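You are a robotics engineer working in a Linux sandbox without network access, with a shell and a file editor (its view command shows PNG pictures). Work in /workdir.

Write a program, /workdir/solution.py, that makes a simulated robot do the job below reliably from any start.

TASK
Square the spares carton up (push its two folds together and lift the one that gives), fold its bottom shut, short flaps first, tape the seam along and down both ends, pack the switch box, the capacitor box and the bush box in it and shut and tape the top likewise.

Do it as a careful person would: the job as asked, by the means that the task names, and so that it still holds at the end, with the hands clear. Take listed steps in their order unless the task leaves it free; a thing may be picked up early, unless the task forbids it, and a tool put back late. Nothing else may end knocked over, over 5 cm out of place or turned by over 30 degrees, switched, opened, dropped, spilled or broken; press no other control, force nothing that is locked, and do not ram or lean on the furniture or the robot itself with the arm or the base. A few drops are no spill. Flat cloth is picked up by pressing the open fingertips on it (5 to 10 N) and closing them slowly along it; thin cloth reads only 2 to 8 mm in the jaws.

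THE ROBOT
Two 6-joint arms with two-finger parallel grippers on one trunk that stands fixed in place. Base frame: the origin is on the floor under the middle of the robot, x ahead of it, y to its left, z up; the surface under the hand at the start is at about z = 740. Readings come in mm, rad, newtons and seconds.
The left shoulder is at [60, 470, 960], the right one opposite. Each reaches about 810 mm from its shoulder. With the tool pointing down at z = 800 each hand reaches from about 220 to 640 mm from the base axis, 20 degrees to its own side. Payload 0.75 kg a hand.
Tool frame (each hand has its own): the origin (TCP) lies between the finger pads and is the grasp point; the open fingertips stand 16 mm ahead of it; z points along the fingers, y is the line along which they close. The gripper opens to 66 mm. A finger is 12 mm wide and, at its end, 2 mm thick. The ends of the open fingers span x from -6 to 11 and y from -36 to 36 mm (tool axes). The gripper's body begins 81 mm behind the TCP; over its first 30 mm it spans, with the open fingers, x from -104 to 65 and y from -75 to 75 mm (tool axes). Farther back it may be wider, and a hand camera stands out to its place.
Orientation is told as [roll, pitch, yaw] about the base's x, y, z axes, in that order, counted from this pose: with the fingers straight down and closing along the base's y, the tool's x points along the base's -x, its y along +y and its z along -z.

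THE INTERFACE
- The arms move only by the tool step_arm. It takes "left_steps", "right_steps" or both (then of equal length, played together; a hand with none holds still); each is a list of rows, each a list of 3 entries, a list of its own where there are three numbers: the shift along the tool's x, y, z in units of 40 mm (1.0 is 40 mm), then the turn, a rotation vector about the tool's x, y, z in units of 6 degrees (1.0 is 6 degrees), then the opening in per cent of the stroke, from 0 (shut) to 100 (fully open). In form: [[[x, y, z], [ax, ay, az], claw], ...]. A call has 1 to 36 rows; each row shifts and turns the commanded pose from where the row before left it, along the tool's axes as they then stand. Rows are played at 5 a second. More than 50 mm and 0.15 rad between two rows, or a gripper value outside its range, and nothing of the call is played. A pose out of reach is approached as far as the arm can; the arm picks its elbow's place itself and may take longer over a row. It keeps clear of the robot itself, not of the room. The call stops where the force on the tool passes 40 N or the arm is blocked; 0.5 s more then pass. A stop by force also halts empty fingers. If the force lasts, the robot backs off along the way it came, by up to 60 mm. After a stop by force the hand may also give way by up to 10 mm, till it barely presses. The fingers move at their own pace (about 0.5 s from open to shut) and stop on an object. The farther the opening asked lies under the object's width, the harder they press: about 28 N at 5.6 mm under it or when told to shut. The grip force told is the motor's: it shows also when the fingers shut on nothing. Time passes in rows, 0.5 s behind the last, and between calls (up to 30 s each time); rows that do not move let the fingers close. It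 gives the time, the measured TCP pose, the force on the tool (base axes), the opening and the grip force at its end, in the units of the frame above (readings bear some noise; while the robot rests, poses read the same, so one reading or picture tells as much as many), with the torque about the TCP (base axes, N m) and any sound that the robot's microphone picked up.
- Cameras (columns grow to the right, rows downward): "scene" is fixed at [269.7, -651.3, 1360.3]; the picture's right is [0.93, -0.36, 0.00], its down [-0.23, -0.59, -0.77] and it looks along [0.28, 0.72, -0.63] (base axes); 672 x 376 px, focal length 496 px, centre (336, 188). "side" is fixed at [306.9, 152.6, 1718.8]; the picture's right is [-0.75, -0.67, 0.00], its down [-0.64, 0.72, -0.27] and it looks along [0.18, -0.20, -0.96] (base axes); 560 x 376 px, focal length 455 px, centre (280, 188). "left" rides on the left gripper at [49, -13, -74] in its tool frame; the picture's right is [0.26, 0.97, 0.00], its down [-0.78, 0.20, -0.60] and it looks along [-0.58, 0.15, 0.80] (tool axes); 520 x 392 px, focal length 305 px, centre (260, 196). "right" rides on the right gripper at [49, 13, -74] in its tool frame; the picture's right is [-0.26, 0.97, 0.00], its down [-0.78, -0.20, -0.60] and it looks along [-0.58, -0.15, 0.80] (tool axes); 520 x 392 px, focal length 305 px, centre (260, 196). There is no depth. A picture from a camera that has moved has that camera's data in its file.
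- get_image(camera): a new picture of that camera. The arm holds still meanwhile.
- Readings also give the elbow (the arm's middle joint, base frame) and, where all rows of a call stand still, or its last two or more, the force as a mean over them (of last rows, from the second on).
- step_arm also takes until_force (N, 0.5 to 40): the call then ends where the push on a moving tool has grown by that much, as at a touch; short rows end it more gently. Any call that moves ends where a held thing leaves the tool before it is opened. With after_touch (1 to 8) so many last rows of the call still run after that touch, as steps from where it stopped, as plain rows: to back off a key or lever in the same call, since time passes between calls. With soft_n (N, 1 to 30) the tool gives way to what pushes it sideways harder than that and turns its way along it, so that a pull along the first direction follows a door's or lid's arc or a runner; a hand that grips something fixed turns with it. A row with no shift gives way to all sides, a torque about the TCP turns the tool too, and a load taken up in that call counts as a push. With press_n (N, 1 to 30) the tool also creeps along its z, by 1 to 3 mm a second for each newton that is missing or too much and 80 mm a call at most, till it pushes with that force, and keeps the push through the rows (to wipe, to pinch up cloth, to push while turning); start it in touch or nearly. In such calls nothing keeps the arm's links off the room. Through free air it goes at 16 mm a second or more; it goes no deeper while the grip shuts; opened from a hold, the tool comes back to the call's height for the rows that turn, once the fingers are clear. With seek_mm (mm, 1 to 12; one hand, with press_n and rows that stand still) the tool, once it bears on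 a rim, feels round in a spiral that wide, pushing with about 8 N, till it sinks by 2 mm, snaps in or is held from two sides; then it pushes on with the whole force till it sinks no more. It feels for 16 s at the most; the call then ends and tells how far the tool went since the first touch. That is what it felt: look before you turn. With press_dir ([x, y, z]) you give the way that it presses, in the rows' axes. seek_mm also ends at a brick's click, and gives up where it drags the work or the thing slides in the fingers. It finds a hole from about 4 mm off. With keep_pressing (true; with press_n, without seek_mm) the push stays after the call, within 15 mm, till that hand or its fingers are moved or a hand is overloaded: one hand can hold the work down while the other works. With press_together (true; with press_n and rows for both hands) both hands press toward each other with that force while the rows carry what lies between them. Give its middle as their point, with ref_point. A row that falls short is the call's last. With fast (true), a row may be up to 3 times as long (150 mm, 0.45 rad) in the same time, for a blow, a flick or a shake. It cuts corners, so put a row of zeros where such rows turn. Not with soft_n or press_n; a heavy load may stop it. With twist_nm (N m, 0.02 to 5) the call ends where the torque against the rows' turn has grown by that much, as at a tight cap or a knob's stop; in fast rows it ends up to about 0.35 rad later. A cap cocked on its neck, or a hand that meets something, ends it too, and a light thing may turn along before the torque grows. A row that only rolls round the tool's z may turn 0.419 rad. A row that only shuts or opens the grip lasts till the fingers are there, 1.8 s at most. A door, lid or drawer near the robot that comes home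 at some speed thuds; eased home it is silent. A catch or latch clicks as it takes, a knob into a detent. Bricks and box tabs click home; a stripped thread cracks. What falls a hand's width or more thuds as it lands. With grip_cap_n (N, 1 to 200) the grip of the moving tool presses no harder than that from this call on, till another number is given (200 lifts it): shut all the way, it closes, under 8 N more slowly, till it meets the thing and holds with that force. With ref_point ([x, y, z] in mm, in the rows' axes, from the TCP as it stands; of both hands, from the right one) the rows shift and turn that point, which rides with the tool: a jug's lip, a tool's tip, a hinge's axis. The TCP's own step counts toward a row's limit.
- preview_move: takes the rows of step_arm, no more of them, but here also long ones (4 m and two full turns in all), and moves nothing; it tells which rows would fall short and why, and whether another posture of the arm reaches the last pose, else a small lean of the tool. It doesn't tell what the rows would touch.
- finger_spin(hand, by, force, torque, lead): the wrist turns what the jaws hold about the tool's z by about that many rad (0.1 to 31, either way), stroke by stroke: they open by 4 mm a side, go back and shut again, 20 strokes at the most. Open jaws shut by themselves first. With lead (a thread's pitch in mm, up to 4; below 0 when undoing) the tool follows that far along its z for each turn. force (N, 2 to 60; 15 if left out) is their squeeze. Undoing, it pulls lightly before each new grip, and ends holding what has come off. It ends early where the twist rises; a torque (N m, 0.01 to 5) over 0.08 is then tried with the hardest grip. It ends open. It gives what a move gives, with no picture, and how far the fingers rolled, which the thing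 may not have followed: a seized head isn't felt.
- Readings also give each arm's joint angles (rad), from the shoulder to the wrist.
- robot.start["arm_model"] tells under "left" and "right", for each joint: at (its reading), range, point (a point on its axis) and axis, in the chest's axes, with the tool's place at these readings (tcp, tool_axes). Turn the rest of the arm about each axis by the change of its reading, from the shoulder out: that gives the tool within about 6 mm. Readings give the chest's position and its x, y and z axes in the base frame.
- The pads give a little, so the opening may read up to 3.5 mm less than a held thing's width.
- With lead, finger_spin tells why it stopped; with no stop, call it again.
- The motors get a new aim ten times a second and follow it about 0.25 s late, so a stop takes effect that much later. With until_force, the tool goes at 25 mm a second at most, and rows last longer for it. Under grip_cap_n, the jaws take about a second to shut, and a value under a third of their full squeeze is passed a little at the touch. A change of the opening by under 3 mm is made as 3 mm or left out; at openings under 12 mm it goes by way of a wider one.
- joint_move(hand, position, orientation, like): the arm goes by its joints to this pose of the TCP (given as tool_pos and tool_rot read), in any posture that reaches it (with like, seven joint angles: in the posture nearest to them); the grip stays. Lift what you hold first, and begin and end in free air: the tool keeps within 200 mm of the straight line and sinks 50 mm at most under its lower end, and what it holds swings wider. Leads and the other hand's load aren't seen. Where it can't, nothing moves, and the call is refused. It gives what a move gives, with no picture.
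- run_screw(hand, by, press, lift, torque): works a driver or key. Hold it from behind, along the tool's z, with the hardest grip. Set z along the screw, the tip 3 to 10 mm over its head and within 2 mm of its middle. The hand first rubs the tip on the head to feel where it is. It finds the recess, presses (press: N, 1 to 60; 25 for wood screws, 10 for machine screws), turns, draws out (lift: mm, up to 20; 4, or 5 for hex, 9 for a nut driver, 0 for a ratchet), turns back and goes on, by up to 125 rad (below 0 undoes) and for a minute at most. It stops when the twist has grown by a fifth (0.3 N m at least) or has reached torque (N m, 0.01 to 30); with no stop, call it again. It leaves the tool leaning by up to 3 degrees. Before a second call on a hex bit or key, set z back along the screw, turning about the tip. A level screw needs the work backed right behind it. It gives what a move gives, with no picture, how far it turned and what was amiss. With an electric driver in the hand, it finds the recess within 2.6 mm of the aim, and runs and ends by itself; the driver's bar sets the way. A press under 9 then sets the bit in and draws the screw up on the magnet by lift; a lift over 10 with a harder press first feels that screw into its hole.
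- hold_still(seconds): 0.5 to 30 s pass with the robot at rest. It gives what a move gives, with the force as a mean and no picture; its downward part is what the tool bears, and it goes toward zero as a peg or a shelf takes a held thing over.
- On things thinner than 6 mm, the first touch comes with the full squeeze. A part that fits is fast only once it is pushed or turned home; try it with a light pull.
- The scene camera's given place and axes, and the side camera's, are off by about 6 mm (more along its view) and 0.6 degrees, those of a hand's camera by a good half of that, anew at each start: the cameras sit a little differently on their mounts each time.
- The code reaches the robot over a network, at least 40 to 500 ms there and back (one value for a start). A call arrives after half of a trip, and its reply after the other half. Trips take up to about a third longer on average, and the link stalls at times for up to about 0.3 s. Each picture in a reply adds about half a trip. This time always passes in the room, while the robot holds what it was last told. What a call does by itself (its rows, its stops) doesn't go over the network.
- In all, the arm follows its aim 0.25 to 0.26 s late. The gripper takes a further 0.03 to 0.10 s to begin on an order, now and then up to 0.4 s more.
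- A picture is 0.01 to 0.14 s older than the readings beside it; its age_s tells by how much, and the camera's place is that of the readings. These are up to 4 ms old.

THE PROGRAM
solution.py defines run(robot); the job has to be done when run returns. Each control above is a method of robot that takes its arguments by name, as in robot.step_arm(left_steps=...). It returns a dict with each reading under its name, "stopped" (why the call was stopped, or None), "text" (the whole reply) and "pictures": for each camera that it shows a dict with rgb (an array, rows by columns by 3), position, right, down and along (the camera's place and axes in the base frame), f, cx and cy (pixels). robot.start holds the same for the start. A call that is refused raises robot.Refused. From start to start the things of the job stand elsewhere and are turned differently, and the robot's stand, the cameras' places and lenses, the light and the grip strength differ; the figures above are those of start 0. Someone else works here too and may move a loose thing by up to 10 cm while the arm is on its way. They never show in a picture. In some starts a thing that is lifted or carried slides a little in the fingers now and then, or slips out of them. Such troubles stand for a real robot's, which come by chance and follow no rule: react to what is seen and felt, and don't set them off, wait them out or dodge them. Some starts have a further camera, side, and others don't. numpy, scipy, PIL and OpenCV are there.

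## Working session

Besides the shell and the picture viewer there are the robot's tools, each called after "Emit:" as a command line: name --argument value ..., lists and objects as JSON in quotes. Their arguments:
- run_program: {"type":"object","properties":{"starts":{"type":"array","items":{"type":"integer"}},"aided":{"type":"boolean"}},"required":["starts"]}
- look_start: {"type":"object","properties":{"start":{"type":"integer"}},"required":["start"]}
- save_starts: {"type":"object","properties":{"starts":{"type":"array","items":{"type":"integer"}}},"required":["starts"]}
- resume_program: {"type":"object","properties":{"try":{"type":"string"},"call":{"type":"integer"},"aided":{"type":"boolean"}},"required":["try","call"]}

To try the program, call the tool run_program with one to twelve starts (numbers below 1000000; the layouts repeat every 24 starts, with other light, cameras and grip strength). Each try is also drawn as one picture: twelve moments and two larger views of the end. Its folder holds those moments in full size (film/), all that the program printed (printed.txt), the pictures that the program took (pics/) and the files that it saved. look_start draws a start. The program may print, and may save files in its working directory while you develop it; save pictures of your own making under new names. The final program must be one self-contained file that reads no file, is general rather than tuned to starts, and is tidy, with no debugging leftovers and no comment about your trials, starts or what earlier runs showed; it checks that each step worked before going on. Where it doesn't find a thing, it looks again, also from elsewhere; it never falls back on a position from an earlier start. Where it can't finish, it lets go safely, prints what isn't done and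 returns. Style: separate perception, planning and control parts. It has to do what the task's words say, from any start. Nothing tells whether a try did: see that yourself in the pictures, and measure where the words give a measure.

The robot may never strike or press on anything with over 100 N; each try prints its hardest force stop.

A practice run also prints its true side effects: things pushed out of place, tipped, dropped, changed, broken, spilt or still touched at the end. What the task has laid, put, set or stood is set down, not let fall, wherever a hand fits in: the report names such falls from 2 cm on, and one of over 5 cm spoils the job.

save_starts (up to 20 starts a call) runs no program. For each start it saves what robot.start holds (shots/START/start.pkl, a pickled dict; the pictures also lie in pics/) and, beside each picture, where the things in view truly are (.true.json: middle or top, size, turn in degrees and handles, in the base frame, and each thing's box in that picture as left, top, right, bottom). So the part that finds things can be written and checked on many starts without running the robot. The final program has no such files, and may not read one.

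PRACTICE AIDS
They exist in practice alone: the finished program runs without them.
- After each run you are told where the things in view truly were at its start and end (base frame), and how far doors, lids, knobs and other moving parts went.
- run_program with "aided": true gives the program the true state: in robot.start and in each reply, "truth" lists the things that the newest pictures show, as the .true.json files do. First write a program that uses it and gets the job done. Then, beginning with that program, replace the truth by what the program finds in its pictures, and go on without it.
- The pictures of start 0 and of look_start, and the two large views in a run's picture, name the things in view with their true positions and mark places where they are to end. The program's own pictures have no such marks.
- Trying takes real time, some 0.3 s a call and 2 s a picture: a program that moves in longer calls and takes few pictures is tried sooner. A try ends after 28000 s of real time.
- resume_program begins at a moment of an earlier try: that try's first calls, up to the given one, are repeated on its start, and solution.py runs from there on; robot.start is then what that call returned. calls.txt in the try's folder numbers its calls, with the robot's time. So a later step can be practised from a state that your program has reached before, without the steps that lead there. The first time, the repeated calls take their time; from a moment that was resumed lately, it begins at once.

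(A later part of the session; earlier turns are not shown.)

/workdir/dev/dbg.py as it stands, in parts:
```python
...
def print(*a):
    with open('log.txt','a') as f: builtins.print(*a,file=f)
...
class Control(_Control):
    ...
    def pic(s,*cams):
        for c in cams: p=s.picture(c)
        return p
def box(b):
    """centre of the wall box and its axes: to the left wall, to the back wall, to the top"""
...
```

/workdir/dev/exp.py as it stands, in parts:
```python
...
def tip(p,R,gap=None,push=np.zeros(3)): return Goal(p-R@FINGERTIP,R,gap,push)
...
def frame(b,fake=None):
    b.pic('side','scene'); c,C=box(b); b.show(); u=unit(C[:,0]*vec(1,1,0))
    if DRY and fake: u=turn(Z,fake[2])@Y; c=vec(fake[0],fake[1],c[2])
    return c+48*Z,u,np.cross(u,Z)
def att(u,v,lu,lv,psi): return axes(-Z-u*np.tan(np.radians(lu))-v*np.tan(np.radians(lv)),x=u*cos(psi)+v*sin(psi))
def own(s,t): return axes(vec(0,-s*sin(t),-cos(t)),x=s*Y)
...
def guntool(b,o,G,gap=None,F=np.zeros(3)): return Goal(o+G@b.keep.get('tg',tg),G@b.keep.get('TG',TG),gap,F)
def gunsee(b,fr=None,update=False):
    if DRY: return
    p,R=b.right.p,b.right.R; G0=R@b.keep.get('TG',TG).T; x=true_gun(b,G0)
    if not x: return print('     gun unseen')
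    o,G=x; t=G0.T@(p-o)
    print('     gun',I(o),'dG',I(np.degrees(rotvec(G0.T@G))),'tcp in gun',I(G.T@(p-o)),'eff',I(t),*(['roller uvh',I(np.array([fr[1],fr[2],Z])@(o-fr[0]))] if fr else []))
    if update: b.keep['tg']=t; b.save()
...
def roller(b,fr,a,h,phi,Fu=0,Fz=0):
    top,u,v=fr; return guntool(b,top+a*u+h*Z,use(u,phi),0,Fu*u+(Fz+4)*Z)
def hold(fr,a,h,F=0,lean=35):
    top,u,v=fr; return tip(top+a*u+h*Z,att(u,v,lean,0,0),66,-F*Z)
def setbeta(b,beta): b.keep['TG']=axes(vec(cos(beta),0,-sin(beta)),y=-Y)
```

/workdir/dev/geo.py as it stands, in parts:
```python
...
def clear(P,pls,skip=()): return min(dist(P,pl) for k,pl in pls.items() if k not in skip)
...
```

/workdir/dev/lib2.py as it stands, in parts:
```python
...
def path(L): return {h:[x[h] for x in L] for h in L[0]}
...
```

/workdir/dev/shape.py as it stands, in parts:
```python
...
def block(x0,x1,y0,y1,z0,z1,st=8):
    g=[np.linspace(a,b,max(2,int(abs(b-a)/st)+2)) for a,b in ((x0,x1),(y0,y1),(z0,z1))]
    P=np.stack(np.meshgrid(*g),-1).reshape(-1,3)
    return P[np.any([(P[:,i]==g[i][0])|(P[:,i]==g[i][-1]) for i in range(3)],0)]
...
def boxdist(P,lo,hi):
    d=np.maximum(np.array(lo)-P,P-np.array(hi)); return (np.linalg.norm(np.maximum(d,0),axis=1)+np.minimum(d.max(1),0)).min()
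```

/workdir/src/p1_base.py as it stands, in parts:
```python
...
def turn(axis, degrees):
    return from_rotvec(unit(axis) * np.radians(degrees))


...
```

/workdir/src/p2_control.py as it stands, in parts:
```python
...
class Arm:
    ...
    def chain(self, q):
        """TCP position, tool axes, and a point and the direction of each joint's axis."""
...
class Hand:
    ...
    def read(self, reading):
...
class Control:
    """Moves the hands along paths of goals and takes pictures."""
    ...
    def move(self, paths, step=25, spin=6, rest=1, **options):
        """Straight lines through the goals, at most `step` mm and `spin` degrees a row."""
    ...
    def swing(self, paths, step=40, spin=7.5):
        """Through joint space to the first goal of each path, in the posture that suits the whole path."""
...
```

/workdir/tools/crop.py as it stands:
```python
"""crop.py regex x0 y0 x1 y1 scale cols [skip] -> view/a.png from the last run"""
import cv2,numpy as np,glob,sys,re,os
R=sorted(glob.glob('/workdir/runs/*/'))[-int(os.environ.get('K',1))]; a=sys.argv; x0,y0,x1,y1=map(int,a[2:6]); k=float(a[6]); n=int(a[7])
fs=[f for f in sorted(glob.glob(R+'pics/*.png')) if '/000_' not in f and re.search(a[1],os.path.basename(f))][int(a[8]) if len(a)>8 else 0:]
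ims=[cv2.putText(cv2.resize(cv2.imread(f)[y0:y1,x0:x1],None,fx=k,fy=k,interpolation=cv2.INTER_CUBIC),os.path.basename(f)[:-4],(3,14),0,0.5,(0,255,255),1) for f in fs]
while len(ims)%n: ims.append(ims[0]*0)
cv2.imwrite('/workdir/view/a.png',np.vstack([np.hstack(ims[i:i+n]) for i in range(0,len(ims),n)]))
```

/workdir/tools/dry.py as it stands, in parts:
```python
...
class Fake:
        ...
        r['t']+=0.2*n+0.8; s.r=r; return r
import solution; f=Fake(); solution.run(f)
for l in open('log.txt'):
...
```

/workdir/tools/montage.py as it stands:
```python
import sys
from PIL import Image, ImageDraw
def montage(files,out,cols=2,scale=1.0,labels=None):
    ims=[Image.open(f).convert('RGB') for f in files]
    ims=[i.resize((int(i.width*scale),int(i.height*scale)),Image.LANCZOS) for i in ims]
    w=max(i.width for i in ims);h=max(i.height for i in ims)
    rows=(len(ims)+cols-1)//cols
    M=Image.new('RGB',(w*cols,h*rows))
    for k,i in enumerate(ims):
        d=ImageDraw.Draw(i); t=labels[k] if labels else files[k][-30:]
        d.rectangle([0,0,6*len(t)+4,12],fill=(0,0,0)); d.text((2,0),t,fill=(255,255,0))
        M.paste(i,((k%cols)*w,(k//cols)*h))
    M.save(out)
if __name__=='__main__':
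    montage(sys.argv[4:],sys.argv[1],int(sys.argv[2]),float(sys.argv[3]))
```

Emit:
resume_program --try "042_start22" --call 182 --aided true

```text
start 22: the program ran to its end; ended at 543 s after 17 calls; force stops 0; side effects: work shorts was pushed out of place; spares carton back bottom is still touched; spares carton front bottom is still touched; tape gun is still touched; picture: runs/045_start22/film.png
truly, at the start (base frame, mm): spares carton middle [452.0, 30.0, 742.0], turned -90.0 degrees; switch box middle [537.0, 285.0, 762.0], turned -87.0 degrees; spares carton inside top [410.0, 30.0, 818.0], turned -90.0 degrees; capacitor box middle [367.0, 285.0, 761.0], turned -93.0 degrees; bush box middle [452.0, 285.0, 759.0], turned -90.0 degrees; spares tray middle [452.0, 285.0, 746.0], turned -90.0 degrees; spares carton back bottom flap middle [366.0, -120.0, 751.0], turned to 0.0 degrees (shut 90.0, open 0.0); spares carton front bottom flap middle [366.0, 30.0, 742.0], turned to 0.0 degrees (shut 90.0, open 0.0); spares carton left bottom flap middle [370.0, 65.0, 748.0], turned to 0.0 degrees (shut 90.0, open 0.0); spares carton back wall middle [452.0, -120.0, 751.0], turned to 178.0 degrees (shut 90.0, open 0.0); spares carton left wall middle [452.0, 65.0, 748.0], turned to 2.0 degrees (shut 90.0, open 0.0); spares carton back top flap middle [539.0, -120.0, 751.0], turned to 0.0 degrees (shut 90.0, open 0.0); spares carton front top flap middle [539.0, 30.0, 742.0], turned to 0.0 degrees (shut 90.0, open 0.0); spares carton left top flap middle [535.0, 65.0, 748.0], turned to 0.0 degrees (shut 90.0, open 0.0); leaflet middle [742.0, -45.0, 873.0], turned -90.0 degrees; red tape gun middle [472.0, -375.0, 769.0], turned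 0.0 degrees
truly, at the end (base frame, mm): spares carton middle [345.0, -171.0, 864.0], turned -34.0 degrees; switch box middle [537.0, 285.0, 762.0], turned -87.0 degrees; spares carton inside top [389.0, -108.0, 906.0], turned -34.0 degrees; capacitor box middle [367.0, 285.0, 761.0], turned -93.0 degrees; bush box middle [452.0, 285.0, 759.0], turned -90.0 degrees; spares carton left bottom flap middle [330.0, -69.0, 908.0], turned to 90.0 degrees (shut 90.0, open 0.0); red tape gun middle [411.0, -120.0, 1068.0], turned -95.0 degrees; spares carton left wall middle [300.0, -46.0, 864.0], turned to 87.4 degrees (shut 90.0, open 0.0); spares carton front bottom flap middle [367.0, -140.0, 912.0], turned to 90.0 degrees (shut 90.0, open 0.0); spares carton back bottom flap middle [416.0, -80.0, 912.0], turned to 90.3 degrees (shut 90.0, open 0.0); spares carton back wall middle [438.0, -48.0, 864.0], turned to 92.6 degrees (shut 90.0, open 0.0); spares carton left top flap middle [300.0, -46.0, 781.0], turned to -0.2 degrees (shut 90.0, open 0.0); spares carton right bottom flap middle [453.0, -150.0, 908.0], turned to 90.0 degrees (shut 90.0, open 0.0); spares carton back top flap middle [438.0, -48.0, 778.0], turned to -0.3 degrees (shut 90.0, open 0.0); spares carton right wall middle [484.0, -173.0, 864.0], turned to 87.4 degrees (shut 90.0, open 0.0); spares carton right top flap middle [484.0, -173.0, 781.0], turned to 0.1 degrees (shut 90.0, open 0.0)
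truly, parts that move: spares carton back bottom flap turns from 90 (shut) to 0 (open) degrees: 0 at the start, 0 to 90.3 on the way, 90.3 at the end; spares carton front bottom flap turns from 90 (shut) to 0 (open) degrees: 0 at the start, 0 to 90 on the way, 90 at the end; spares carton left bottom flap turns from 90 (shut) to 0 (open) degrees: 0 at the start, 0 to 90 on the way, 90 at the end; spares carton back wall turns from 90 (shut) to 0 (open) degrees: 178 at the start, 92.6 to 178 on the way, 92.6 at the end; spares carton left wall turns from 90 (shut) to 0 (open) degrees: 2 at the start, 2 to 87.4 on the way, 87.4 at the end; spares carton back top flap turns from 90 (shut) to 0 (open) degrees: 0 at the start, -0.4 to 0 on the way, -0.3 at the end; spares carton front top flap turns from 90 (shut) to 0 (open) degrees: 0 at the start, 0 to 0 on the way, 0 at the end; spares carton left top flap turns from 90 (shut) to 0 (open) degrees: 0 at the start, -0.2 to 0 on the way, -0.2 at the end
```

```bash
cd /workdir; cat runs/045*/log.txt | cut -c1-200 | sed 's/||.*//; s/tcp in gun.*roller/roller/'; python3 tools/crop.py scene 235 70 385 150 3.6 3 2
```

```text
#184 526s 
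   SOUND heard: rip
#185 529s |r [487 -160 1114] e[-5 4 1] F[5 1 5] o22 
     gun [455 -151 925] dG [2 -1 1] roller uvh [-76 3 13]
gap 12
#187 531s |r [478 -154 1115] e[-4 3 -4] F[5 3 -2] o22 
     gun [444 -148 928] dG [1 -1 1] roller uvh [-65 -1 16]
   SOUND heard: rip
#189 533s |r [466 -144 1114] e[-5 5 1] F[4 1 5] o22 
     gun [430 -140 926] dG [-2 -2 1] roller uvh [-49 -2 14]
gap 20
#191 536s |r [451 -136 1115] e[-3 2 -4] F[3 2 -3] o22 
     gun [416 -135 927] dG [-2 -2 1] roller uvh [-34 -7 15]
   SOUND heard: rip
#193 538s |r [437 -125 1114] e[-6 4 2] F[3 1 4] o22 
     gun [402 -123 926] dG [-3 -2 1] roller uvh [-16 -5 15]
gap 30
#195 540s |r [416 -109 1115] e[-3 3 -3] F[4 4 -3] o22 
     gun [384 -103 927] dG [3 -1 1] roller uvh [10 1 15]
   SOUND heard: rip
#197 543s |r [401 -100 1114] e[-6 4 1] F[3 1 5] o22 
     gun [372 -92 926] dG [4 -1 2] roller uvh [26 3 14]
```

View /workdir/view/a.png

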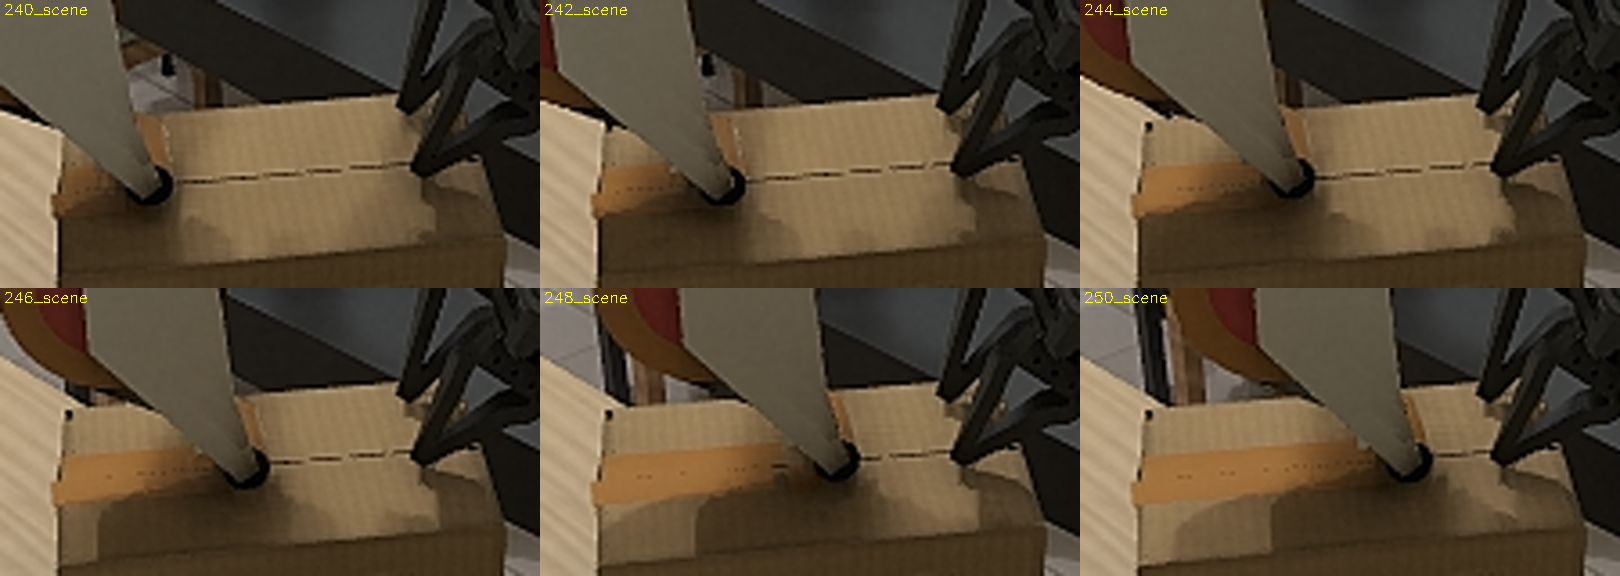

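```bash
cd /workdir
cat > solution.py <<'E'
import sys; sys.path.insert(0,'/workdir/dev')
from exp import *
def run(robot):
    b=Control(robot,'042_start22',188)
    fr=frame(b); F=6; top,u,v=fr
    def go(*L,step=6,**k):
        b.move({'right':[roller(b,fr,*x) for x in L]},step,**k); b.pic('scene'); gunsee(b,fr)
    def side(a,w,h,F=0,gap=0): return tip(top+a*u+w*v+h*Z,att(u,v,35,20,0),gap,-F*Z)
    b.move({'left':[hold(fr,70,5),hold(fr,85,25),side(70,110,40),side(-40,110,35)]},20)
    go((80,13,12,3,-7),step=10)
    b.move({'left':[side(-40,42,15),side(-40,42,0,7)]},12)
    go((105,12,18,3,-6),step=8)
    go((126,10,20,2,-5))
    go((127,-4,22,0,-4),(122,-8,24,-5,-3))
    go((122,-12,47,-5,-3))
    go((122,-54,47,-5,-3))
    go((124,-54,32,-4,-1))
    go((150,-50,30,0,0),(160,50,20,0,0),step=15)
    b.move({'left':[side(-40,42,30),side(-40,150,60),tip(vec(380,220,960),own(1,30),66)]},20)
    o,G=b.keep['home']; setbeta(b,52)
    def pitched(g,up,deg,F=0): return Goal(g.p+up*Z,turn(G[:,1],deg)@g.R,g.gap,F*Z)
    g=guntool(b,o,G,0); S=[pitched(g,130,-8,4),pitched(g,30,-3,4),pitched(g,0,0,1)]
    go((0,110,0,0,0),step=25)
    b.swing({'right':S}); b.pic('scene'); gunsee(b)
    b.move({'right':S[1]},15); b.pic('scene'); gunsee(b)
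    b.move({'right':S[2]},8); b.pic('scene'); gunsee(b)
    b.move({'right':guntool(b,o,G,50)},rest=2); g=guntool(b,o,G,50)
    b.move({'right':[pitched(g,30,0),pitched(g,90,-8)]}); b.pic('scene','side'); print(b.truth['red tape gun'])
    b.move({'left':tip(top+170*u+0*Z,att(u,v,55,20,0),66)}); b.pic('left')
    b.swing({'right':tip(top-170*u+20*Z,att(u,v,-25,-30,180),66)}); b.pic('right')
E
python3 tools/dry.py 042_start22 188
```

```text
#190 #191 #192 #194 #195 #197 #199 #201 #203 #205 #207 #209 #210 #212 #214 #216 #218 #219 #222 #224 took 56
```

Emit:
resume_program --try "042_start22" --call 188 --aided true

```text
start 22: the program ran to its end; ended at 593 s after 37 calls; force stops 0; side effects: work shorts was pushed out of place; picture: runs/046_start22/film.png
truly, at the start (base frame, mm): spares carton middle [452.0, 30.0, 742.0], turned -90.0 degrees; switch box middle [537.0, 285.0, 762.0], turned -87.0 degrees; spares carton inside top [410.0, 30.0, 818.0], turned -90.0 degrees; capacitor box middle [367.0, 285.0, 761.0], turned -93.0 degrees; bush box middle [452.0, 285.0, 759.0], turned -90.0 degrees; spares tray middle [452.0, 285.0, 746.0], turned -90.0 degrees; spares carton back bottom flap middle [366.0, -120.0, 751.0], turned to 0.0 degrees (shut 90.0, open 0.0); spares carton front bottom flap middle [366.0, 30.0, 742.0], turned to 0.0 degrees (shut 90.0, open 0.0); spares carton left bottom flap middle [370.0, 65.0, 748.0], turned to 0.0 degrees (shut 90.0, open 0.0); spares carton back wall middle [452.0, -120.0, 751.0], turned to 178.0 degrees (shut 90.0, open 0.0); spares carton left wall middle [452.0, 65.0, 748.0], turned to 2.0 degrees (shut 90.0, open 0.0); spares carton back top flap middle [539.0, -120.0, 751.0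], turned to 0.0 degrees (shut 90.0, open 0.0); spares carton front top flap middle [539.0, 30.0, 742.0], turned to 0.0 degrees (shut 90.0, open 0.0); spares carton left top flap middle [535.0, 65.0, 748.0], turned to 0.0 degrees (shut 90.0, open 0.0); leaflet middle [742.0, -45.0, 873.0], turned -90.0 degrees; red tape gun middle [472.0, -375.0, 769.0], turned 0.0 degrees
truly, at the end (base frame, mm): spares carton middle [341.0, -179.0, 864.0], turned -33.0 degrees; switch box middle [537.0, 285.0, 762.0], turned -87.0 degrees; spares carton inside top [383.0, -115.0, 906.0], turned -33.0 degrees; capacitor box middle [367.0, 285.0, 761.0], turned -93.0 degrees; bush box middle [452.0, 285.0, 759.0], turned -90.0 degrees; spares carton left wall middle [292.0, -55.0, 864.0], turned to 87.4 degrees (shut 90.0, open 0.0); spares carton right wall middle [479.0, -178.0, 864.0], turned to 87.4 degrees (shut 90.0, open 0.0); spares carton right bottom flap middle [448.0, -156.0, 908.0], turned to 90.0 degrees (shut 90.0, open 0.0); spares carton left bottom flap middle [323.0, -77.0, 908.0], turned to 90.0 degrees (shut 90.0, open 0.0); spares carton left top flap middle [292.0, -55.0, 781.0], turned to -0.2 degrees (shut 90.0, open 0.0); spares carton right top flap middle [479.0, -178.0, 781.0], turned to 0.1 degrees (shut 90.0, open 0.0); spares carton back bottom flap middle [409.0, -86.0, 912.0], turned to 90.3 degrees (shut 90.0, open 0.0); spares carton front bottom flap middle [361.0, -147.0, 912.0], turned to 90.0 degrees (shut 90.0, open 0.0); spares carton back wall middle [430.0, -54.0, 864.0], turned to 92.6 degrees (shut 90.0, open 0.0); red tape gun middle [472.0, -377.0, 772.0], turned 5.0 degrees; spares carton back top flap middle [431.0, -54.0, 778.0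], turned to -1.0 degrees (shut 90.0, open 0.0)
truly, parts that move: spares carton back bottom flap turns from 90 (shut) to 0 (open) degrees: 0 at the start, 0 to 90.3 on the way, 90.3 at the end; spares carton front bottom flap turns from 90 (shut) to 0 (open) degrees: 0 at the start, 0 to 90 on the way, 90 at the end; spares carton left bottom flap turns from 90 (shut) to 0 (open) degrees: 0 at the start, 0 to 90 on the way, 90 at the end; spares carton back wall turns from 90 (shut) to 0 (open) degrees: 178 at the start, 92.6 to 178 on the way, 92.6 at the end; spares carton left wall turns from 90 (shut) to 0 (open) degrees: 2 at the start, 2 to 87.4 on the way, 87.4 at the end; spares carton back top flap turns from 90 (shut) to 0 (open) degrees: 0 at the start, -3.1 to 0 on the way, -1 at the end; spares carton front top flap turns from 90 (shut) to 0 (open) degrees: 0 at the start, 0 to 0 on the way, 0 at the end; spares carton left top flap turns from 90 (shut) to 0 (open) degrees: 0 at the start, -0.2 to 0 on the way, -0.2 at the end
```

```bash
cd /workdir; cat runs/046*/log.txt | cut -c1-200 | sed 's/w\[.*//'; ls runs/046*/pics/*.png | tail -9 | xargs python3 tools/montage.py view/a.png 3 0.8
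```

```text
#190 533s || [392 -110 864] y55 
#191 538s |l [483 -33 960] e[0 1 1] F[-4 5 -1] || [392 -109 864] y55 
   SOUND heard: rip, rip
#192 541s |r [322 -44 1114] e[-7 5 0] F[-1 -3 1] o22 || [392 -109 864] y55 
     gun [328 -62 926] dG [0 -1 2] tcp in gun [-187 30 -8] eff [-187 24 -10] roller uvh [80 2 14]
#194 544s |l [458 -81 926] e[14 9 1] F[0 5 10] || [389 -114 864] y55 
#195 546s |r [282 -19 1105] e[-10 4 -7] F[-1 -4 -2] o22 || [388 -116 863] y55 
     gun [280 -82 929] dG [2 -14 3] tcp in gun [-184 29 -5] eff [-179 22 -50] roller uvh [108 -42 17]
#197 548s |r [262 -5 1099] e[-8 2 -9] F[0 -4 -6] o22 || [387 -116 863] y55 
     gun [262 -69 925] dG [2 -14 2] tcp in gun [-184 29 -5] eff [-178 23 -48] roller uvh [129 -42 13]
#199 550s |r [261 -3 1084] e[-1 -1 -4] F[-3 2 -3] o22 || [388 -118 864] y56 
     gun [266 -68 910] dG [1 -14 0] tcp in gun [-184 29 -5] eff [-177 28 -48] roller uvh [127 -39 -2]
#201 554s |r [213 34 1048] e[7 -4 -4] F[0 -4 -5] o22 || [388 -118 864] y56 
     gun [268 -65 902] dG [2 -13 -1] tcp in gun [-182 28 -4] eff [-176 32 -44] roller uvh [127 -35 -10]
   SOUND heard: snap
#203 557s |r [206 36 1009] e[0 -1 -1] F[-3 2 -2] o22 || [388 -118 864] y56 
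     gun [264 -70 871] dG [3 -16 1] tcp in gun [-181 28 -4] eff [-174 25 -52] roller uvh [127 -41 -41]
#205 559s |r [236 14 1032] e[-4 1 -1] F[-4 6 -4] o22 || [388 -118 864] y56 
     gun [259 -68 869] dG [2 -17 1] tcp in gun [-183 28 -3] eff [-175 27 -54] roller uvh [133 -43 -43]
#207 563s |r [240 12 1146] e[-2 0 -2] F[0 2 -6] o22 || [388 -118 864] y56 
     gun [242 -50 970] dG [1 -14 1] tcp in gun [-185 29 -5] eff [-179 25 -49] roller uvh [156 -38 58]
#209 568s |l [380 227 974] e[0 -1 0] F[4 -2 0] || [385 -116 864] y56 
#210 571s |r [426 -118 1208] e[-1 0 -1] F[-3 -2 -7] o22 || [385 -116 864] y56 
     gun [387 -116 1022] dG [0 -4 0] tcp in gun [-187 32 -5] eff [-187 31 -19] roller uvh [0 -8 110]
#212 577s |r [422 -404 885] e[-5 -1 -1] F[3 1 -4] o22 || [386 -116 864] y56 
     gun [611 -420 928] dG [-3 -2 1] tcp in gun [-191 33 -10] eff [-191 28 -19]
#214 580s |r [421 -404 786] e[-6 -1 0] F[-2 -1 -2] o22 || [386 -117 864] y56 
     gun [614 -414 809] dG [0 -2 2] tcp in gun [-192 28 -11] eff [-192 21 -17]
#216 582s |r [425 -404 759] e[-2 0 3] F[-3 0 3] o22 || [386 -117 864] y56 
     gun [618 -415 776] dG [0 -2 2] tcp in gun [-192 27 -11] eff [-192 22 -18]
#218 584s |r [425 -405 758] e[-2 -1 2] F[-2 -1 2] || [386 -117 864] y56 
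#219 586s |r [424 -405 847] e[-3 -1 1] F[3 0 -3] || [386 -117 864] y56 
{'name': 'red tape gun', 'centre': [472.0, -377.0, 772.0], 'size': [307.0, 125.0, 58.0], 'yaw': 5.0, 'tilt': 3, 'foot_top_z': [733.0, 810.0], 'handles': [[381.0, -403.0, 767.0]]}
#222 589s |l [243 -1 919] e[-1 1 -2] F[0 3 1] || [386 -116 864] y56 
#224 593s |r [529 -219 946] e[-3 -1 1] F[-5 -2 0] || [386 -116 864] y56 
```

View /workdir/view/a.png

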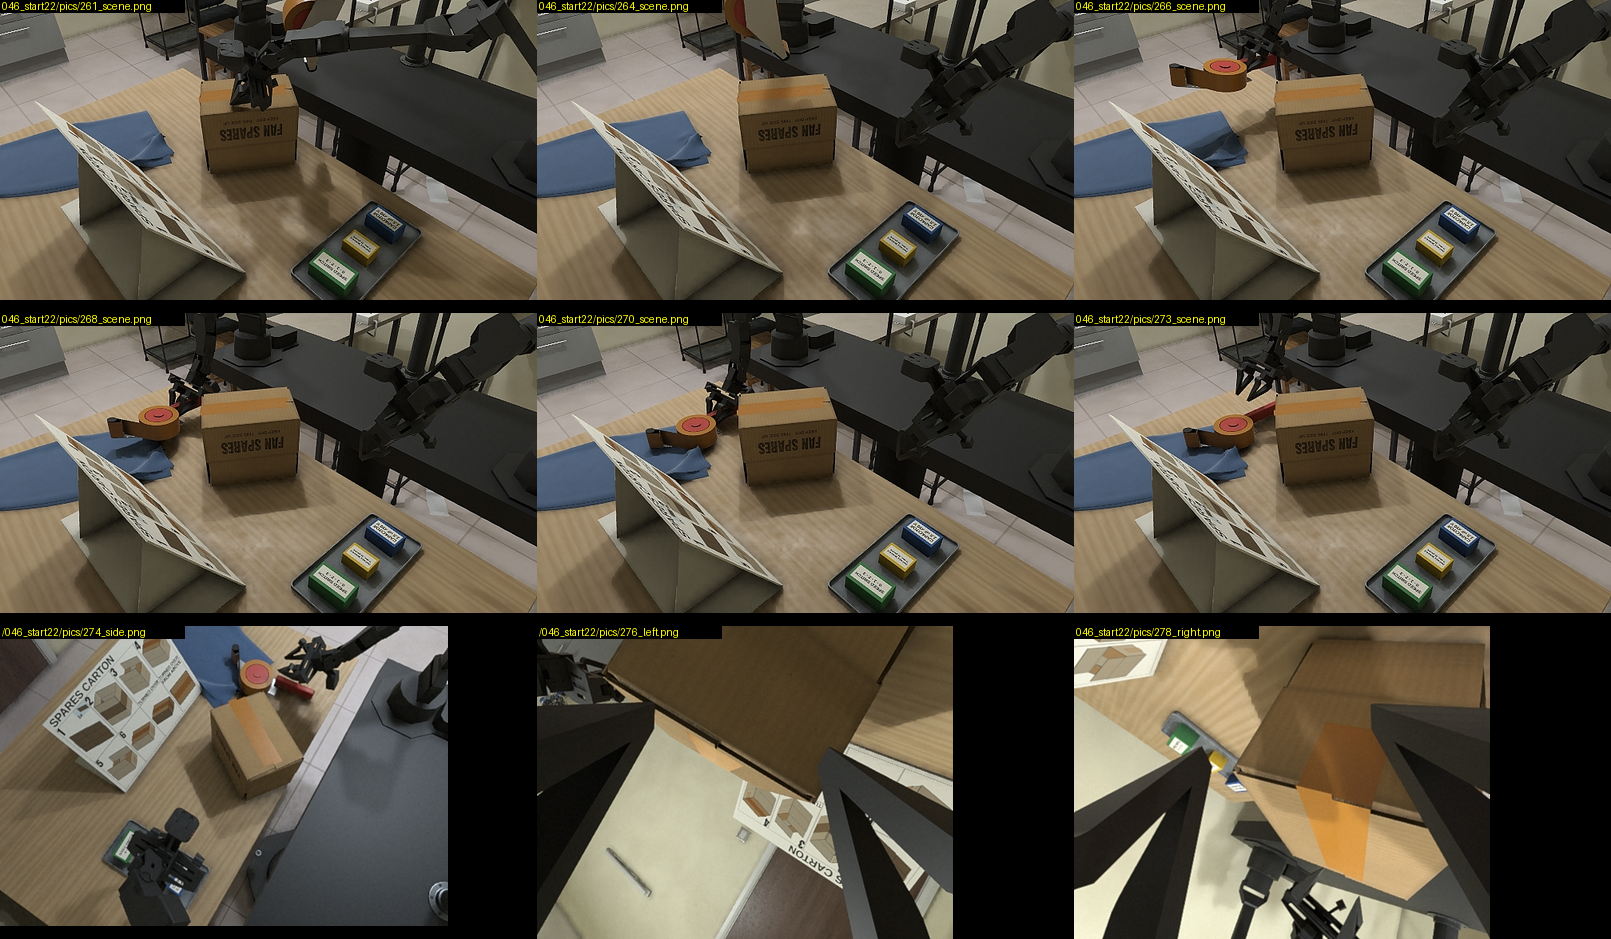

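```bash
cd /workdir
cat > solution.py <<'E'
import sys; sys.path.insert(0,'/workdir/dev')
from exp import *
def run(robot):
    b=Control(robot,'046_start22',192)
    fr=frame(b); F=6; top,u,v=fr
    def go(*L,step=6,**k):
        b.move({'right':[roller(b,fr,*x) for x in L]},step,**k); b.pic('scene'); gunsee(b,fr)
    b.move({'left':[tip(top-40*u+150*v+60*Z,att(u,v,35,20,0),66),tip(vec(400,260,960),own(1,30),66)]},30)
    go((105,12,18,3,-6),step=8)
    go((126,10,20,2,-5))
    go((127,-4,22,0,-4),(120,-8,24,-2,-3))
    go((116,-12,47,-2,-3))
    go((110,-32,47,-2,-3))
    go((104,-54,47,-2,-3))
    go((104,-54,32,-2,-1))
    go((140,-50,30,0,0),(160,50,20,0,0),step=15)
    b.pic('side')
E
python3 tools/dry.py 046_start22 192
```

```text
#194 #195 #196 #198 #200 #202 #204 #206 #208 #210 took 23
```

Emit:
resume_program --try "046_start22" --call 192 --aided true

```text
start 22: the program ran to its end; ended at 566 s after 20 calls; force stops 0; side effects: work shorts was pushed out of place; tape gun is still touched; picture: runs/047_start22/film.png
truly, at the start (base frame, mm): spares carton middle [452.0, 30.0, 742.0], turned -90.0 degrees; switch box middle [537.0, 285.0, 762.0], turned -87.0 degrees; spares carton inside top [410.0, 30.0, 818.0], turned -90.0 degrees; capacitor box middle [367.0, 285.0, 761.0], turned -93.0 degrees; bush box middle [452.0, 285.0, 759.0], turned -90.0 degrees; spares tray middle [452.0, 285.0, 746.0], turned -90.0 degrees; spares carton back bottom flap middle [366.0, -120.0, 751.0], turned to 0.0 degrees (shut 90.0, open 0.0); spares carton front bottom flap middle [366.0, 30.0, 742.0], turned to 0.0 degrees (shut 90.0, open 0.0); spares carton left bottom flap middle [370.0, 65.0, 748.0], turned to 0.0 degrees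 (shut 90.0, open 0.0); spares carton back wall middle [452.0, -120.0, 751.0], turned to 178.0 degrees (shut 90.0, open 0.0); spares carton left wall middle [452.0, 65.0, 748.0], turned to 2.0 degrees (shut 90.0, open 0.0); spares carton back top flap middle [539.0, -120.0, 751.0], turned to 0.0 degrees (shut 90.0, open 0.0); spares carton front top flap middle [539.0, 30.0, 742.0], turned to 0.0 degrees (shut 90.0, open 0.0); spares carton left top flap middle [535.0, 65.0, 748.0], turned to 0.0 degrees (shut 90.0, open 0.0); leaflet middle [742.0, -45.0, 873.0], turned -90.0 degrees; red tape gun middle [472.0, -375.0, 769.0], turned 0.0 degrees
truly, at the end (base frame, mm): spares carton middle [378.0, -197.0, 864.0], turned -33.0 degrees; switch box middle [537.0, 285.0, 762.0], turned -87.0 degrees; spares carton inside top [420.0, -133.0, 906.0], turned -33.0 degrees; capacitor box middle [367.0, 285.0, 761.0], turned -93.0 degrees; bush box middle [452.0, 285.0, 759.0], turned -90.0 degrees; red tape gun middle [266.0, -15.0, 1113.0], turned -37.0 degrees; spares tray middle [452.0, 285.0, 746.0], turned -90.0 degrees; spares carton left bottom flap middle [361.0, -96.0, 908.0], turned to 89.9 degrees (shut 90.0, open 0.0); spares carton left wall middle [330.0, -73.0, 864.0], turned to 87.4 degrees (shut 90.0, open 0.0); spares carton back bottom flap middle [447.0, -104.0, 912.0], turned to 90.2 degrees (shut 90.0, open 0.0); spares carton front bottom flap middle [399.0, -165.0, 912.0], turned to 90.0 degrees (shut 90.0, open 0.0); spares carton back wall middle [468.0, -72.0, 864.0], turned to 92.6 degrees (shut 90.0, open 0.0); spares carton left top flap middle [330.0, -73.0, 781.0], turned to -0.2 degrees (shut 90.0, open 0.0); spares carton right bottom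 flap middle [486.0, -174.0, 908.0], turned to 89.9 degrees (shut 90.0, open 0.0); spares carton back top flap middle [468.0, -72.0, 778.0], turned to -0.0 degrees (shut 90.0, open 0.0); spares carton right wall middle [517.0, -196.0, 864.0], turned to 87.4 degrees (shut 90.0, open 0.0)
truly, parts that move: spares carton back bottom flap turns from 90 (shut) to 0 (open) degrees: 0 at the start, 0 to 90.3 on the way, 90.2 at the end; spares carton front bottom flap turns from 90 (shut) to 0 (open) degrees: 0 at the start, 0 to 90 on the way, 90 at the end; spares carton left bottom flap turns from 90 (shut) to 0 (open) degrees: 0 at the start, 0 to 90 on the way, 89.9 at the end; spares carton back wall turns from 90 (shut) to 0 (open) degrees: 178 at the start, 92.6 to 178 on the way, 92.6 at the end; spares carton left wall turns from 90 (shut) to 0 (open) degrees: 2 at the start, 2 to 87.4 on the way, 87.4 at the end; spares carton back top flap turns from 90 (shut) to 0 (open) degrees: 0 at the start, -0.4 to 0 on the way, -0 at the end; spares carton front top flap turns from 90 (shut) to 0 (open) degrees: 0 at the start, 0 to 0 on the way, 0 at the end; spares carton left top flap turns from 90 (shut) to 0 (open) degrees: 0 at the start, -0.2 to 0 on the way, -0.2 at the end
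```

```bash
cd /workdir; cat runs/047*/log.txt | cut -c1-200 | sed 's/ a87.*//'; python3 tools/crop.py scene 220 10 480 220 1.6 4 2; cat dev/shape.py
```

```text
#194 541s || [392 -109 864] y55 w[0 0 -100]
#195 545s |l [400 269 973] e[0 1 -1] F[3 -1 -1] || [392 -109 864] y55 w[0 0 -100]
   SOUND heard: rip
#196 547s |r [285 -20 1110] e[-8 3 -2] F[0 -4 0] o22 || [392 -109 864] y55 w[0 0 -100]
     gun [309 -50 926] dG [1 -1 3] tcp in gun [-186 29 -8] eff [-187 21 -10] roller uvh [102 0 14]
#198 549s |r [265 -5 1108] e[-5 3 -1] F[0 -3 -1] o22 || [387 -105 869] y55 w[4 -3 -100]
     gun [295 -39 925] dG [0 0 2] tcp in gun [-186 29 -8] eff [-187 21 -9] roller uvh [120 1 13]
#200 551s |r [266 -4 1084] e[2 -1 -4] F[0 0 -2] o22 || [407 -120 864] y56 w[0 0 -100]
     gun [305 -46 905] dG [0 0 3] tcp in gun [-185 29 -8] eff [-186 20 -8] roller uvh [108 1 -7]
#202 555s |r [216 31 1048] e[4 -3 -4] F[1 -4 -4] o22 || [410 -123 864] y55 w[0 0 -100]
     gun [308 -46 906] dG [1 0 3] tcp in gun [-183 29 -7] eff [-185 21 -6] roller uvh [105 4 -6]
#204 557s |r [218 28 1028] e[1 -2 -4] F[-1 1 -3] o22 || [412 -125 864] y56 w[0 0 -100]
     gun [311 -48 885] dG [1 0 2] tcp in gun [-184 29 -7] eff [-185 21 -6] roller uvh [102 4 -27]
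#206 559s |r [224 24 1005] e[2 -3 -4] F[0 0 -3] o22 || [417 -129 864] y56 w[0 0 -100]
     gun [318 -51 864] dG [0 1 3] tcp in gun [-184 29 -6] eff [-185 20 -4] roller uvh [94 5 -48]
#208 562s |r [260 0 1030] e[3 -2 -4] F[1 4 -5] o22 || [423 -134 864] y56 w[0 0 -100]
     gun [321 -53 862] dG [1 0 2] tcp in gun [-184 28 -7] eff [-185 21 -6] roller uvh [91 4 -50]
#210 565s |r [241 13 1146] e[-2 1 -3] F[0 1 -5] o22 || [423 -134 864] y56 w[0 0 -100]
     gun [272 -19 963] dG [1 0 2] tcp in gun [-186 29 -8] eff [-187 21 -7] roller uvh [150 4 51]
import numpy as np
def block(x0,x1,y0,y1,z0,z1,st=8):
    g=[np.linspace(a,b,max(2,int(abs(b-a)/st)+2)) for a,b in ((x0,x1),(y0,y1),(z0,z1))]
    P=np.stack(np.meshgrid(*g),-1).reshape(-1,3)
    return P[np.any([(P[:,i]==g[i][0])|(P[:,i]==g[i][-1]) for i in range(3)],0)]
def body(h):
    cy=-13 if h=='left' else 13
    return np.vstack([block(-20,20,-75,75,-111,-81),block(-20,20,-50,50,-140,-111),block(-25,25,-30,30,-215,-140),block(-110,-60,-22,22,-138,-85),block(-62,-20,-20,20,-150,-112),block(35,65,cy-12,cy+12,-95,-70)])
def fingers(gap=0):
    P=[]
    for z in np.linspace(16,-81,14):
        k=(16-z)/97
        for x in (-6-16*k,6+16*k):
            for y in (gap/2+2+26*k,-(gap/2+2+26*k)): P.append((x,y,z))
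    return np.array(P)
def boxdist(P,lo,hi):
    d=np.maximum(np.array(lo)-P,P-np.array(hi)); return (np.linalg.norm(np.maximum(d,0),axis=1)+np.minimum(d.max(1),0)).min()
```

View /workdir/view/a.png

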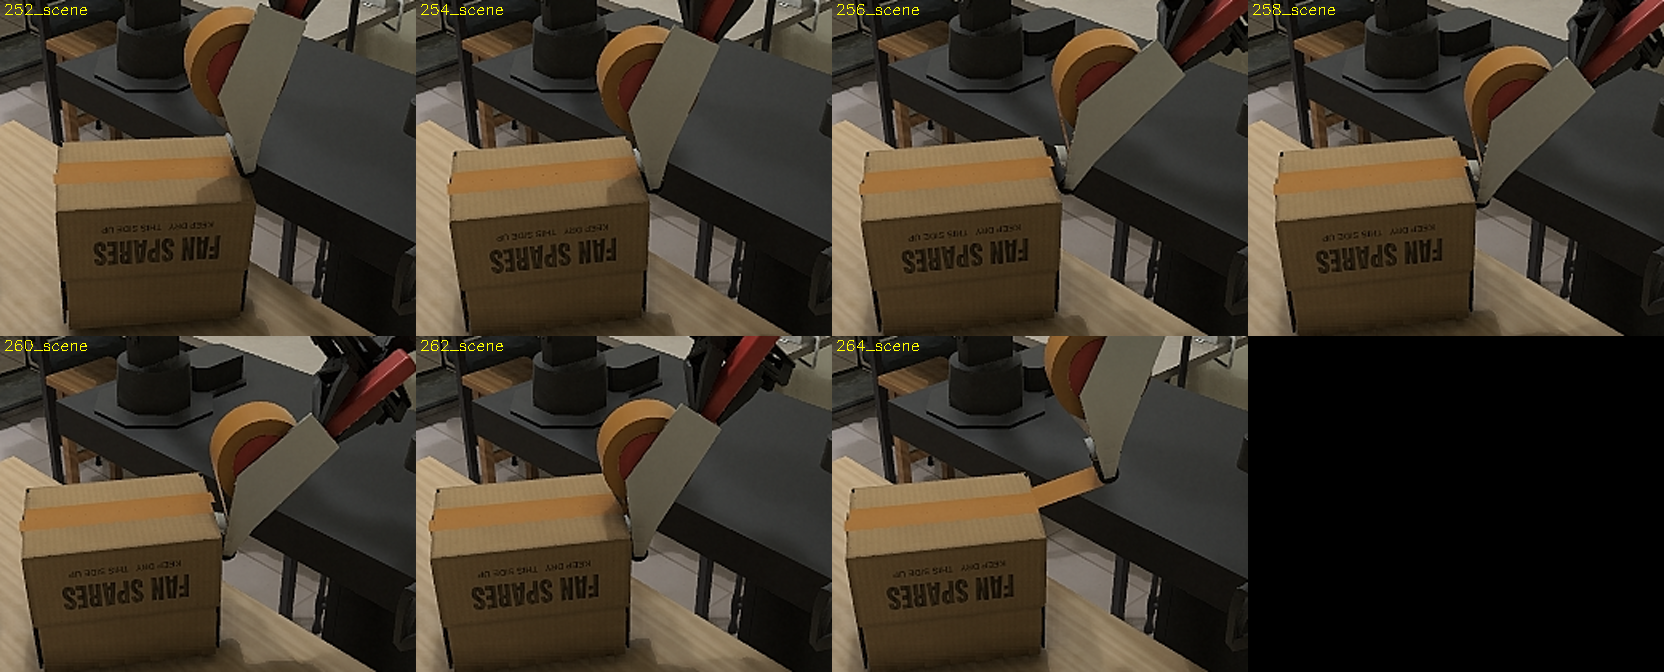

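```bash
cd /workdir
cat > dev/clear.py <<'E'
"""clearance checks for dry runs"""
import numpy as np
from scipy.spatial import cKDTree
from scipy.spatial.transform import Rotation
from shape import block,boxdist
def parts(h,gap):
    cy=-13 if h=='left' else 13; F=[]
    for z in np.linspace(-5,-81,12):
        k=(16-z)/97
        for x in (-6-16*k,0,6+16*k):
            for y in (gap/2+2+26*k,gap/2,-gap/2,-(gap/2+2+26*k)): F.append((x,y,z))
    return dict(rail=block(-20,20,-75,75,-111,-81),motor=np.vstack([block(-20,20,-50,50,-140,-111),block(-28,28,-30,30,-230,-140)]),
        d405=np.vstack([block(-110,-60,-22,22,-138,-85),block(-62,-20,-20,20,-150,-112)]),cam=block(35,65,cy-12,cy+12,-95,-70),finger=np.array(F),
        tip=np.array([(x,s*(gap/2+1),16) for x in (-6,6) for s in (1,-1)]))
a=np.linspace(0,2*np.pi,40)
GUN=np.vstack([np.c_[-105+54*np.cos(a),60+54*np.sin(a),0*a+z] for z in (-24,0,24)]+[np.c_[12*np.cos(a),12*np.sin(a),0*a+z][::4] for z in (-27,0,27)]+[block(-174,-70,0,60,-29,-27),block(-70,0,0,26,-29,-27),block(-294,-174,22,45,-17,17)])
def panels(c,C,fl):
    """list of (name,origin,axes,lo,hi); C columns: to left wall, to back wall, to top"""
    out=[]
    for w,n,hw,d in (('left',C[:,0],75,108.5),('right',-C[:,0],75,108.5),('back',C[:,1],110,73.5),('front',-C[:,1],110,73.5)):
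        t=np.cross(C[:,2],n); out.append((w+' wall',c+d*n,np.column_stack([t,C[:,2],n]),(-hw,-48,-1.5),(hw,48,1.5)))
        for e,s in (('top',1),('bottom',-1)):
            ang=np.radians(fl.get(f'{w} {e} flap',0)); up=s*C[:,2]; y=up*np.cos(ang)-n*np.sin(ang); sh=hw<100
            out.append((f'{w} {e} flap',c+d*n+up*(44 if sh else 48),np.column_stack([t,y,np.cross(t,y)]),(-hw+4,0,-1.5),(hw-4,71 if sh else 75,1.5)))
    return out
def check(state,world):
    """state: {hand:(p,R,gap,elbow,wrist)}; returns {pair:distance}"""
    S={}; out={}
    for h,(p,R,gap,el,wr) in state.items():
        for k,P in parts(h,gap).items(): S[h[0]+'.'+k]=p+P@R.T
        d=el-wr; n=np.cross(d,[0,0,1.]); n/=np.linalg.norm(n); m=np.cross(n,d/np.linalg.norm(d))
        S[h[0]+'.fore']=np.array([wr+d*k+33*(n*np.cos(x)+m*np.sin(x)) for k in np.linspace(0,1,16) for x in np.linspace(0,6.28,9)])
    if world.get('held') is not None:
        tg,TG=world['held']; p,R=state['right'][:2]; G=R@TG.T; S['r.gun']=p-G@tg+GUN@G.T
    elif world.get('gun') is not None: o,G=world['gun']; S['w.gun']=o+GUN@G.T
    T={k:cKDTree(P) for k,P in S.items()}
    for k in S:
        for j in S:
            if k[0]<j[0] and np.linalg.norm(S[k].mean(0)-S[j].mean(0))<420 and not (j=='w.gun' and k in('r.tip','r.finger')): out[k+'|'+j]=T[k].query(S[j],distance_upper_bound=40)[0].min()
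        if k[0]=='w' or k.endswith('tip'): continue
        P=S[k]; out[k+'|table']=boxdist(P,(245,-900,700),(1000,900,740)); out[k+'|platform']=boxdist(P,(-400,-900,700),(160,900,835))
        out[k+'|leaflet']=boxdist(P,(615,-250,700),(900,160,800)); out[k+'|tray']=boxdist(P,(330,200,700),(600,370,780))
        for name,o,A,lo,hi in world.get('carton',[]):
            if np.linalg.norm(P.mean(0)-o)<330: out[k+'|'+name]=boxdist((P-o)@A,lo,hi)
    return out
E
python3 - <<'E'
import re
s=open('/workdir/tools/dry.py').read()
s=s.replace("import solution; f=Fake()","""import clear,dbg
_play=dbg.Control.play
def play(b,plan,rest,**k):
    W={}; K=b.keep
    if K.get('held'): import exp; W['held']=(K.get('tg',exp.tg),K.get('TG',exp.TG))
    elif 'home' in K: W['gun']=K['home']
    fl={n:t['now'] for n,t in b.truth.items() if 'flap' in n}; fl.update(K.get('flaps',{}))
    x=K.get('fake') or box(b)
    if x and K.get('check',True): W['carton']=clear.panels(*x,fl)
    worst={}
    for i in range(len(next(iter(plan.values())))):
        st={}
        for h,x in b.hands.items():
            q,gap=(plan[h][i][:2] if h in plan else (x.q,x.gap)); p,R,pts,_=x.arm.chain(q); st[h]=(p,R,gap,pts[2],pts[3])
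        for n,d in clear.check(st,W).items():
            if d<(25 if re.match(r'l.*\\|r\\.',n) else 2 if 'finger' in n or 'gun' in n else 10) and d<worst.get(n,99): worst[n]=d
    if worst: print('Q',b.n+1,' '.join(f'{n}:{d:.0f}' for n,d in sorted(worst.items(),key=lambda x:x[1])[:5]))
    return _play(b,plan,rest,**k)
dbg.Control.play=play
import solution; f=Fake()""")
open('/workdir/tools/dry.py','w').write(s)
E
cat > solution.py <<'E'
import sys; sys.path.insert(0,'/workdir/dev')
from exp import *
def run(robot):
    b=Control(robot,'046_start22',192); b.keep['held']=True
    fr=frame(b); F=6; top,u,v=fr
    def go(*L,step=6,**k):
        b.move({'right':[roller(b,fr,*x) for x in L]},step,**k); b.pic('scene'); gunsee(b,fr)
    def side(a,w,h,F=0,gap=66): return tip(top+a*u+w*v+h*Z,att(u,v,0,45,90),gap,F*(0.25*v-Z))
    b.move({'left':[tip(top-20*u+150*v+50*Z,att(u,v,20,35,0),66),side(10,110,45),side(10,52,20),side(10,52,0,9)]},20); b.pic('left')
    go((100,12,18,3,-6),step=8); b.pic('left')
    go((120,11,20,3,-5),(136,8,20,2,-3)); b.pic('left')
    go((136,-6,22,1,-3),(122,-8,24,-6,-3)); b.pic('left')
    go((122,-14,47,-6,-3))
    go((122,-56,47,-6,-3)); b.pic('left')
    go((124,-56,32,-5,-1))
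    go((150,-50,30,0,0),(160,50,20,0,0),step=15)
    b.pic('side')
E
python3 tools/dry.py 046_start22 192
```

```text
#194 
Q 195 l.finger|left bottom flap:-1 l.finger|back bottom flap:-1 l.finger|back wall:-1 r.gun|front bottom flap:-0 r.gun|back bottom flap:-0

   UNREACH 195 left [420 -52 923] [-14 13 -40] 7.3 room 0.0 [ 0.7  1.2  0.4  0.8  1.6 -1.4]
#195 
Q 197 r.gun|front bottom flap:-1 l.finger|back wall:-1 r.gun|back bottom flap:-1 l.finger|left bottom flap:-0 l.finger|back bottom flap:-0
#197 
Q 200 r.gun|front bottom flap:-1 l.finger|back wall:-1 r.gun|back bottom flap:-1 l.finger|left bottom flap:-0 l.finger|back bottom flap:-0
#200 
Q 203 r.gun|back bottom flap:-1 l.finger|back wall:-1 l.finger|left bottom flap:-0 l.finger|back bottom flap:-0 r.gun|left wall:0
#203 
Q 206 l.finger|back wall:-1 r.gun|left wall:-1 r.gun|back bottom flap:-1 r.gun|left bottom flap:-1 l.finger|left bottom flap:-0
#206 
Q 208 r.gun|left wall:-1 l.finger|back wall:-1 r.gun|back bottom flap:-1 l.finger|left bottom flap:-0 l.finger|back bottom flap:-0
#208 
Q 211 l.finger|back wall:-1 r.gun|left wall:-1 l.finger|left bottom flap:-0 l.finger|back bottom flap:-0
#211 
Q 213 l.finger|back wall:-1 l.finger|left bottom flap:-0 l.finger|back bottom flap:-0
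#213 took 25
```

```bash
cd /workdir; python3 - <<'E'
s=open('dev/clear.py').read()
s=s.replace("+[np.c_[12*np.cos(a),12*np.sin(a),0*a+z][::4] for z in (-27,0,27)]","").replace("block(-70,0,0,26,-29,-27)","block(-70,-30,0,26,-29,-27)")
open('dev/clear.py','w').write(s)
s=open('solution.py').read()
s=s.replace("def side(a,w,h,F=0,gap=66): return tip(top+a*u+w*v+h*Z,att(u,v,0,45,90),gap,F*(0.25*v-Z))","def side(a,w,h,F=0,gap=30): return tip(top+a*u+w*v+h*Z,att(u,v,22,42,66),gap,F*(0.25*v-Z))")
s=s.replace("side(10,110,45),side(10,52,20),side(10,52,0,9)","side(10,100,45),side(10,54,20),side(10,54,1,9)")
open('solution.py','w').write(s)
E
python3 tools/dry.py 046_start22 192
```

```text
#194 
Q 195 l.d405|r.gun:18
#195 
Q 197 l.d405|r.gun:14
#197 
Q 200 l.d405|r.gun:14
#200 #203 #206 #208 #211 #213 took 24
```

```bash
cd /workdir; sed -i 's/F=0,gap=30): return tip(top+a\*u+w\*v+h\*Z,att(u,v,22,42,66)/F=0,gap=0): return tip(top+a*u+w*v+h*Z,att(u,v,22,45,0)/; s/side(10,54,20),side(10,54,1,9)/side(10,52,20),side(10,52,1,9)/; s/; b.pic(.left.)//' solution.py; python3 tools/dry.py 046_start22 192
```

```text
#194 #195 #196 #198 #200 #202 #204 #206 #208 took 22
```

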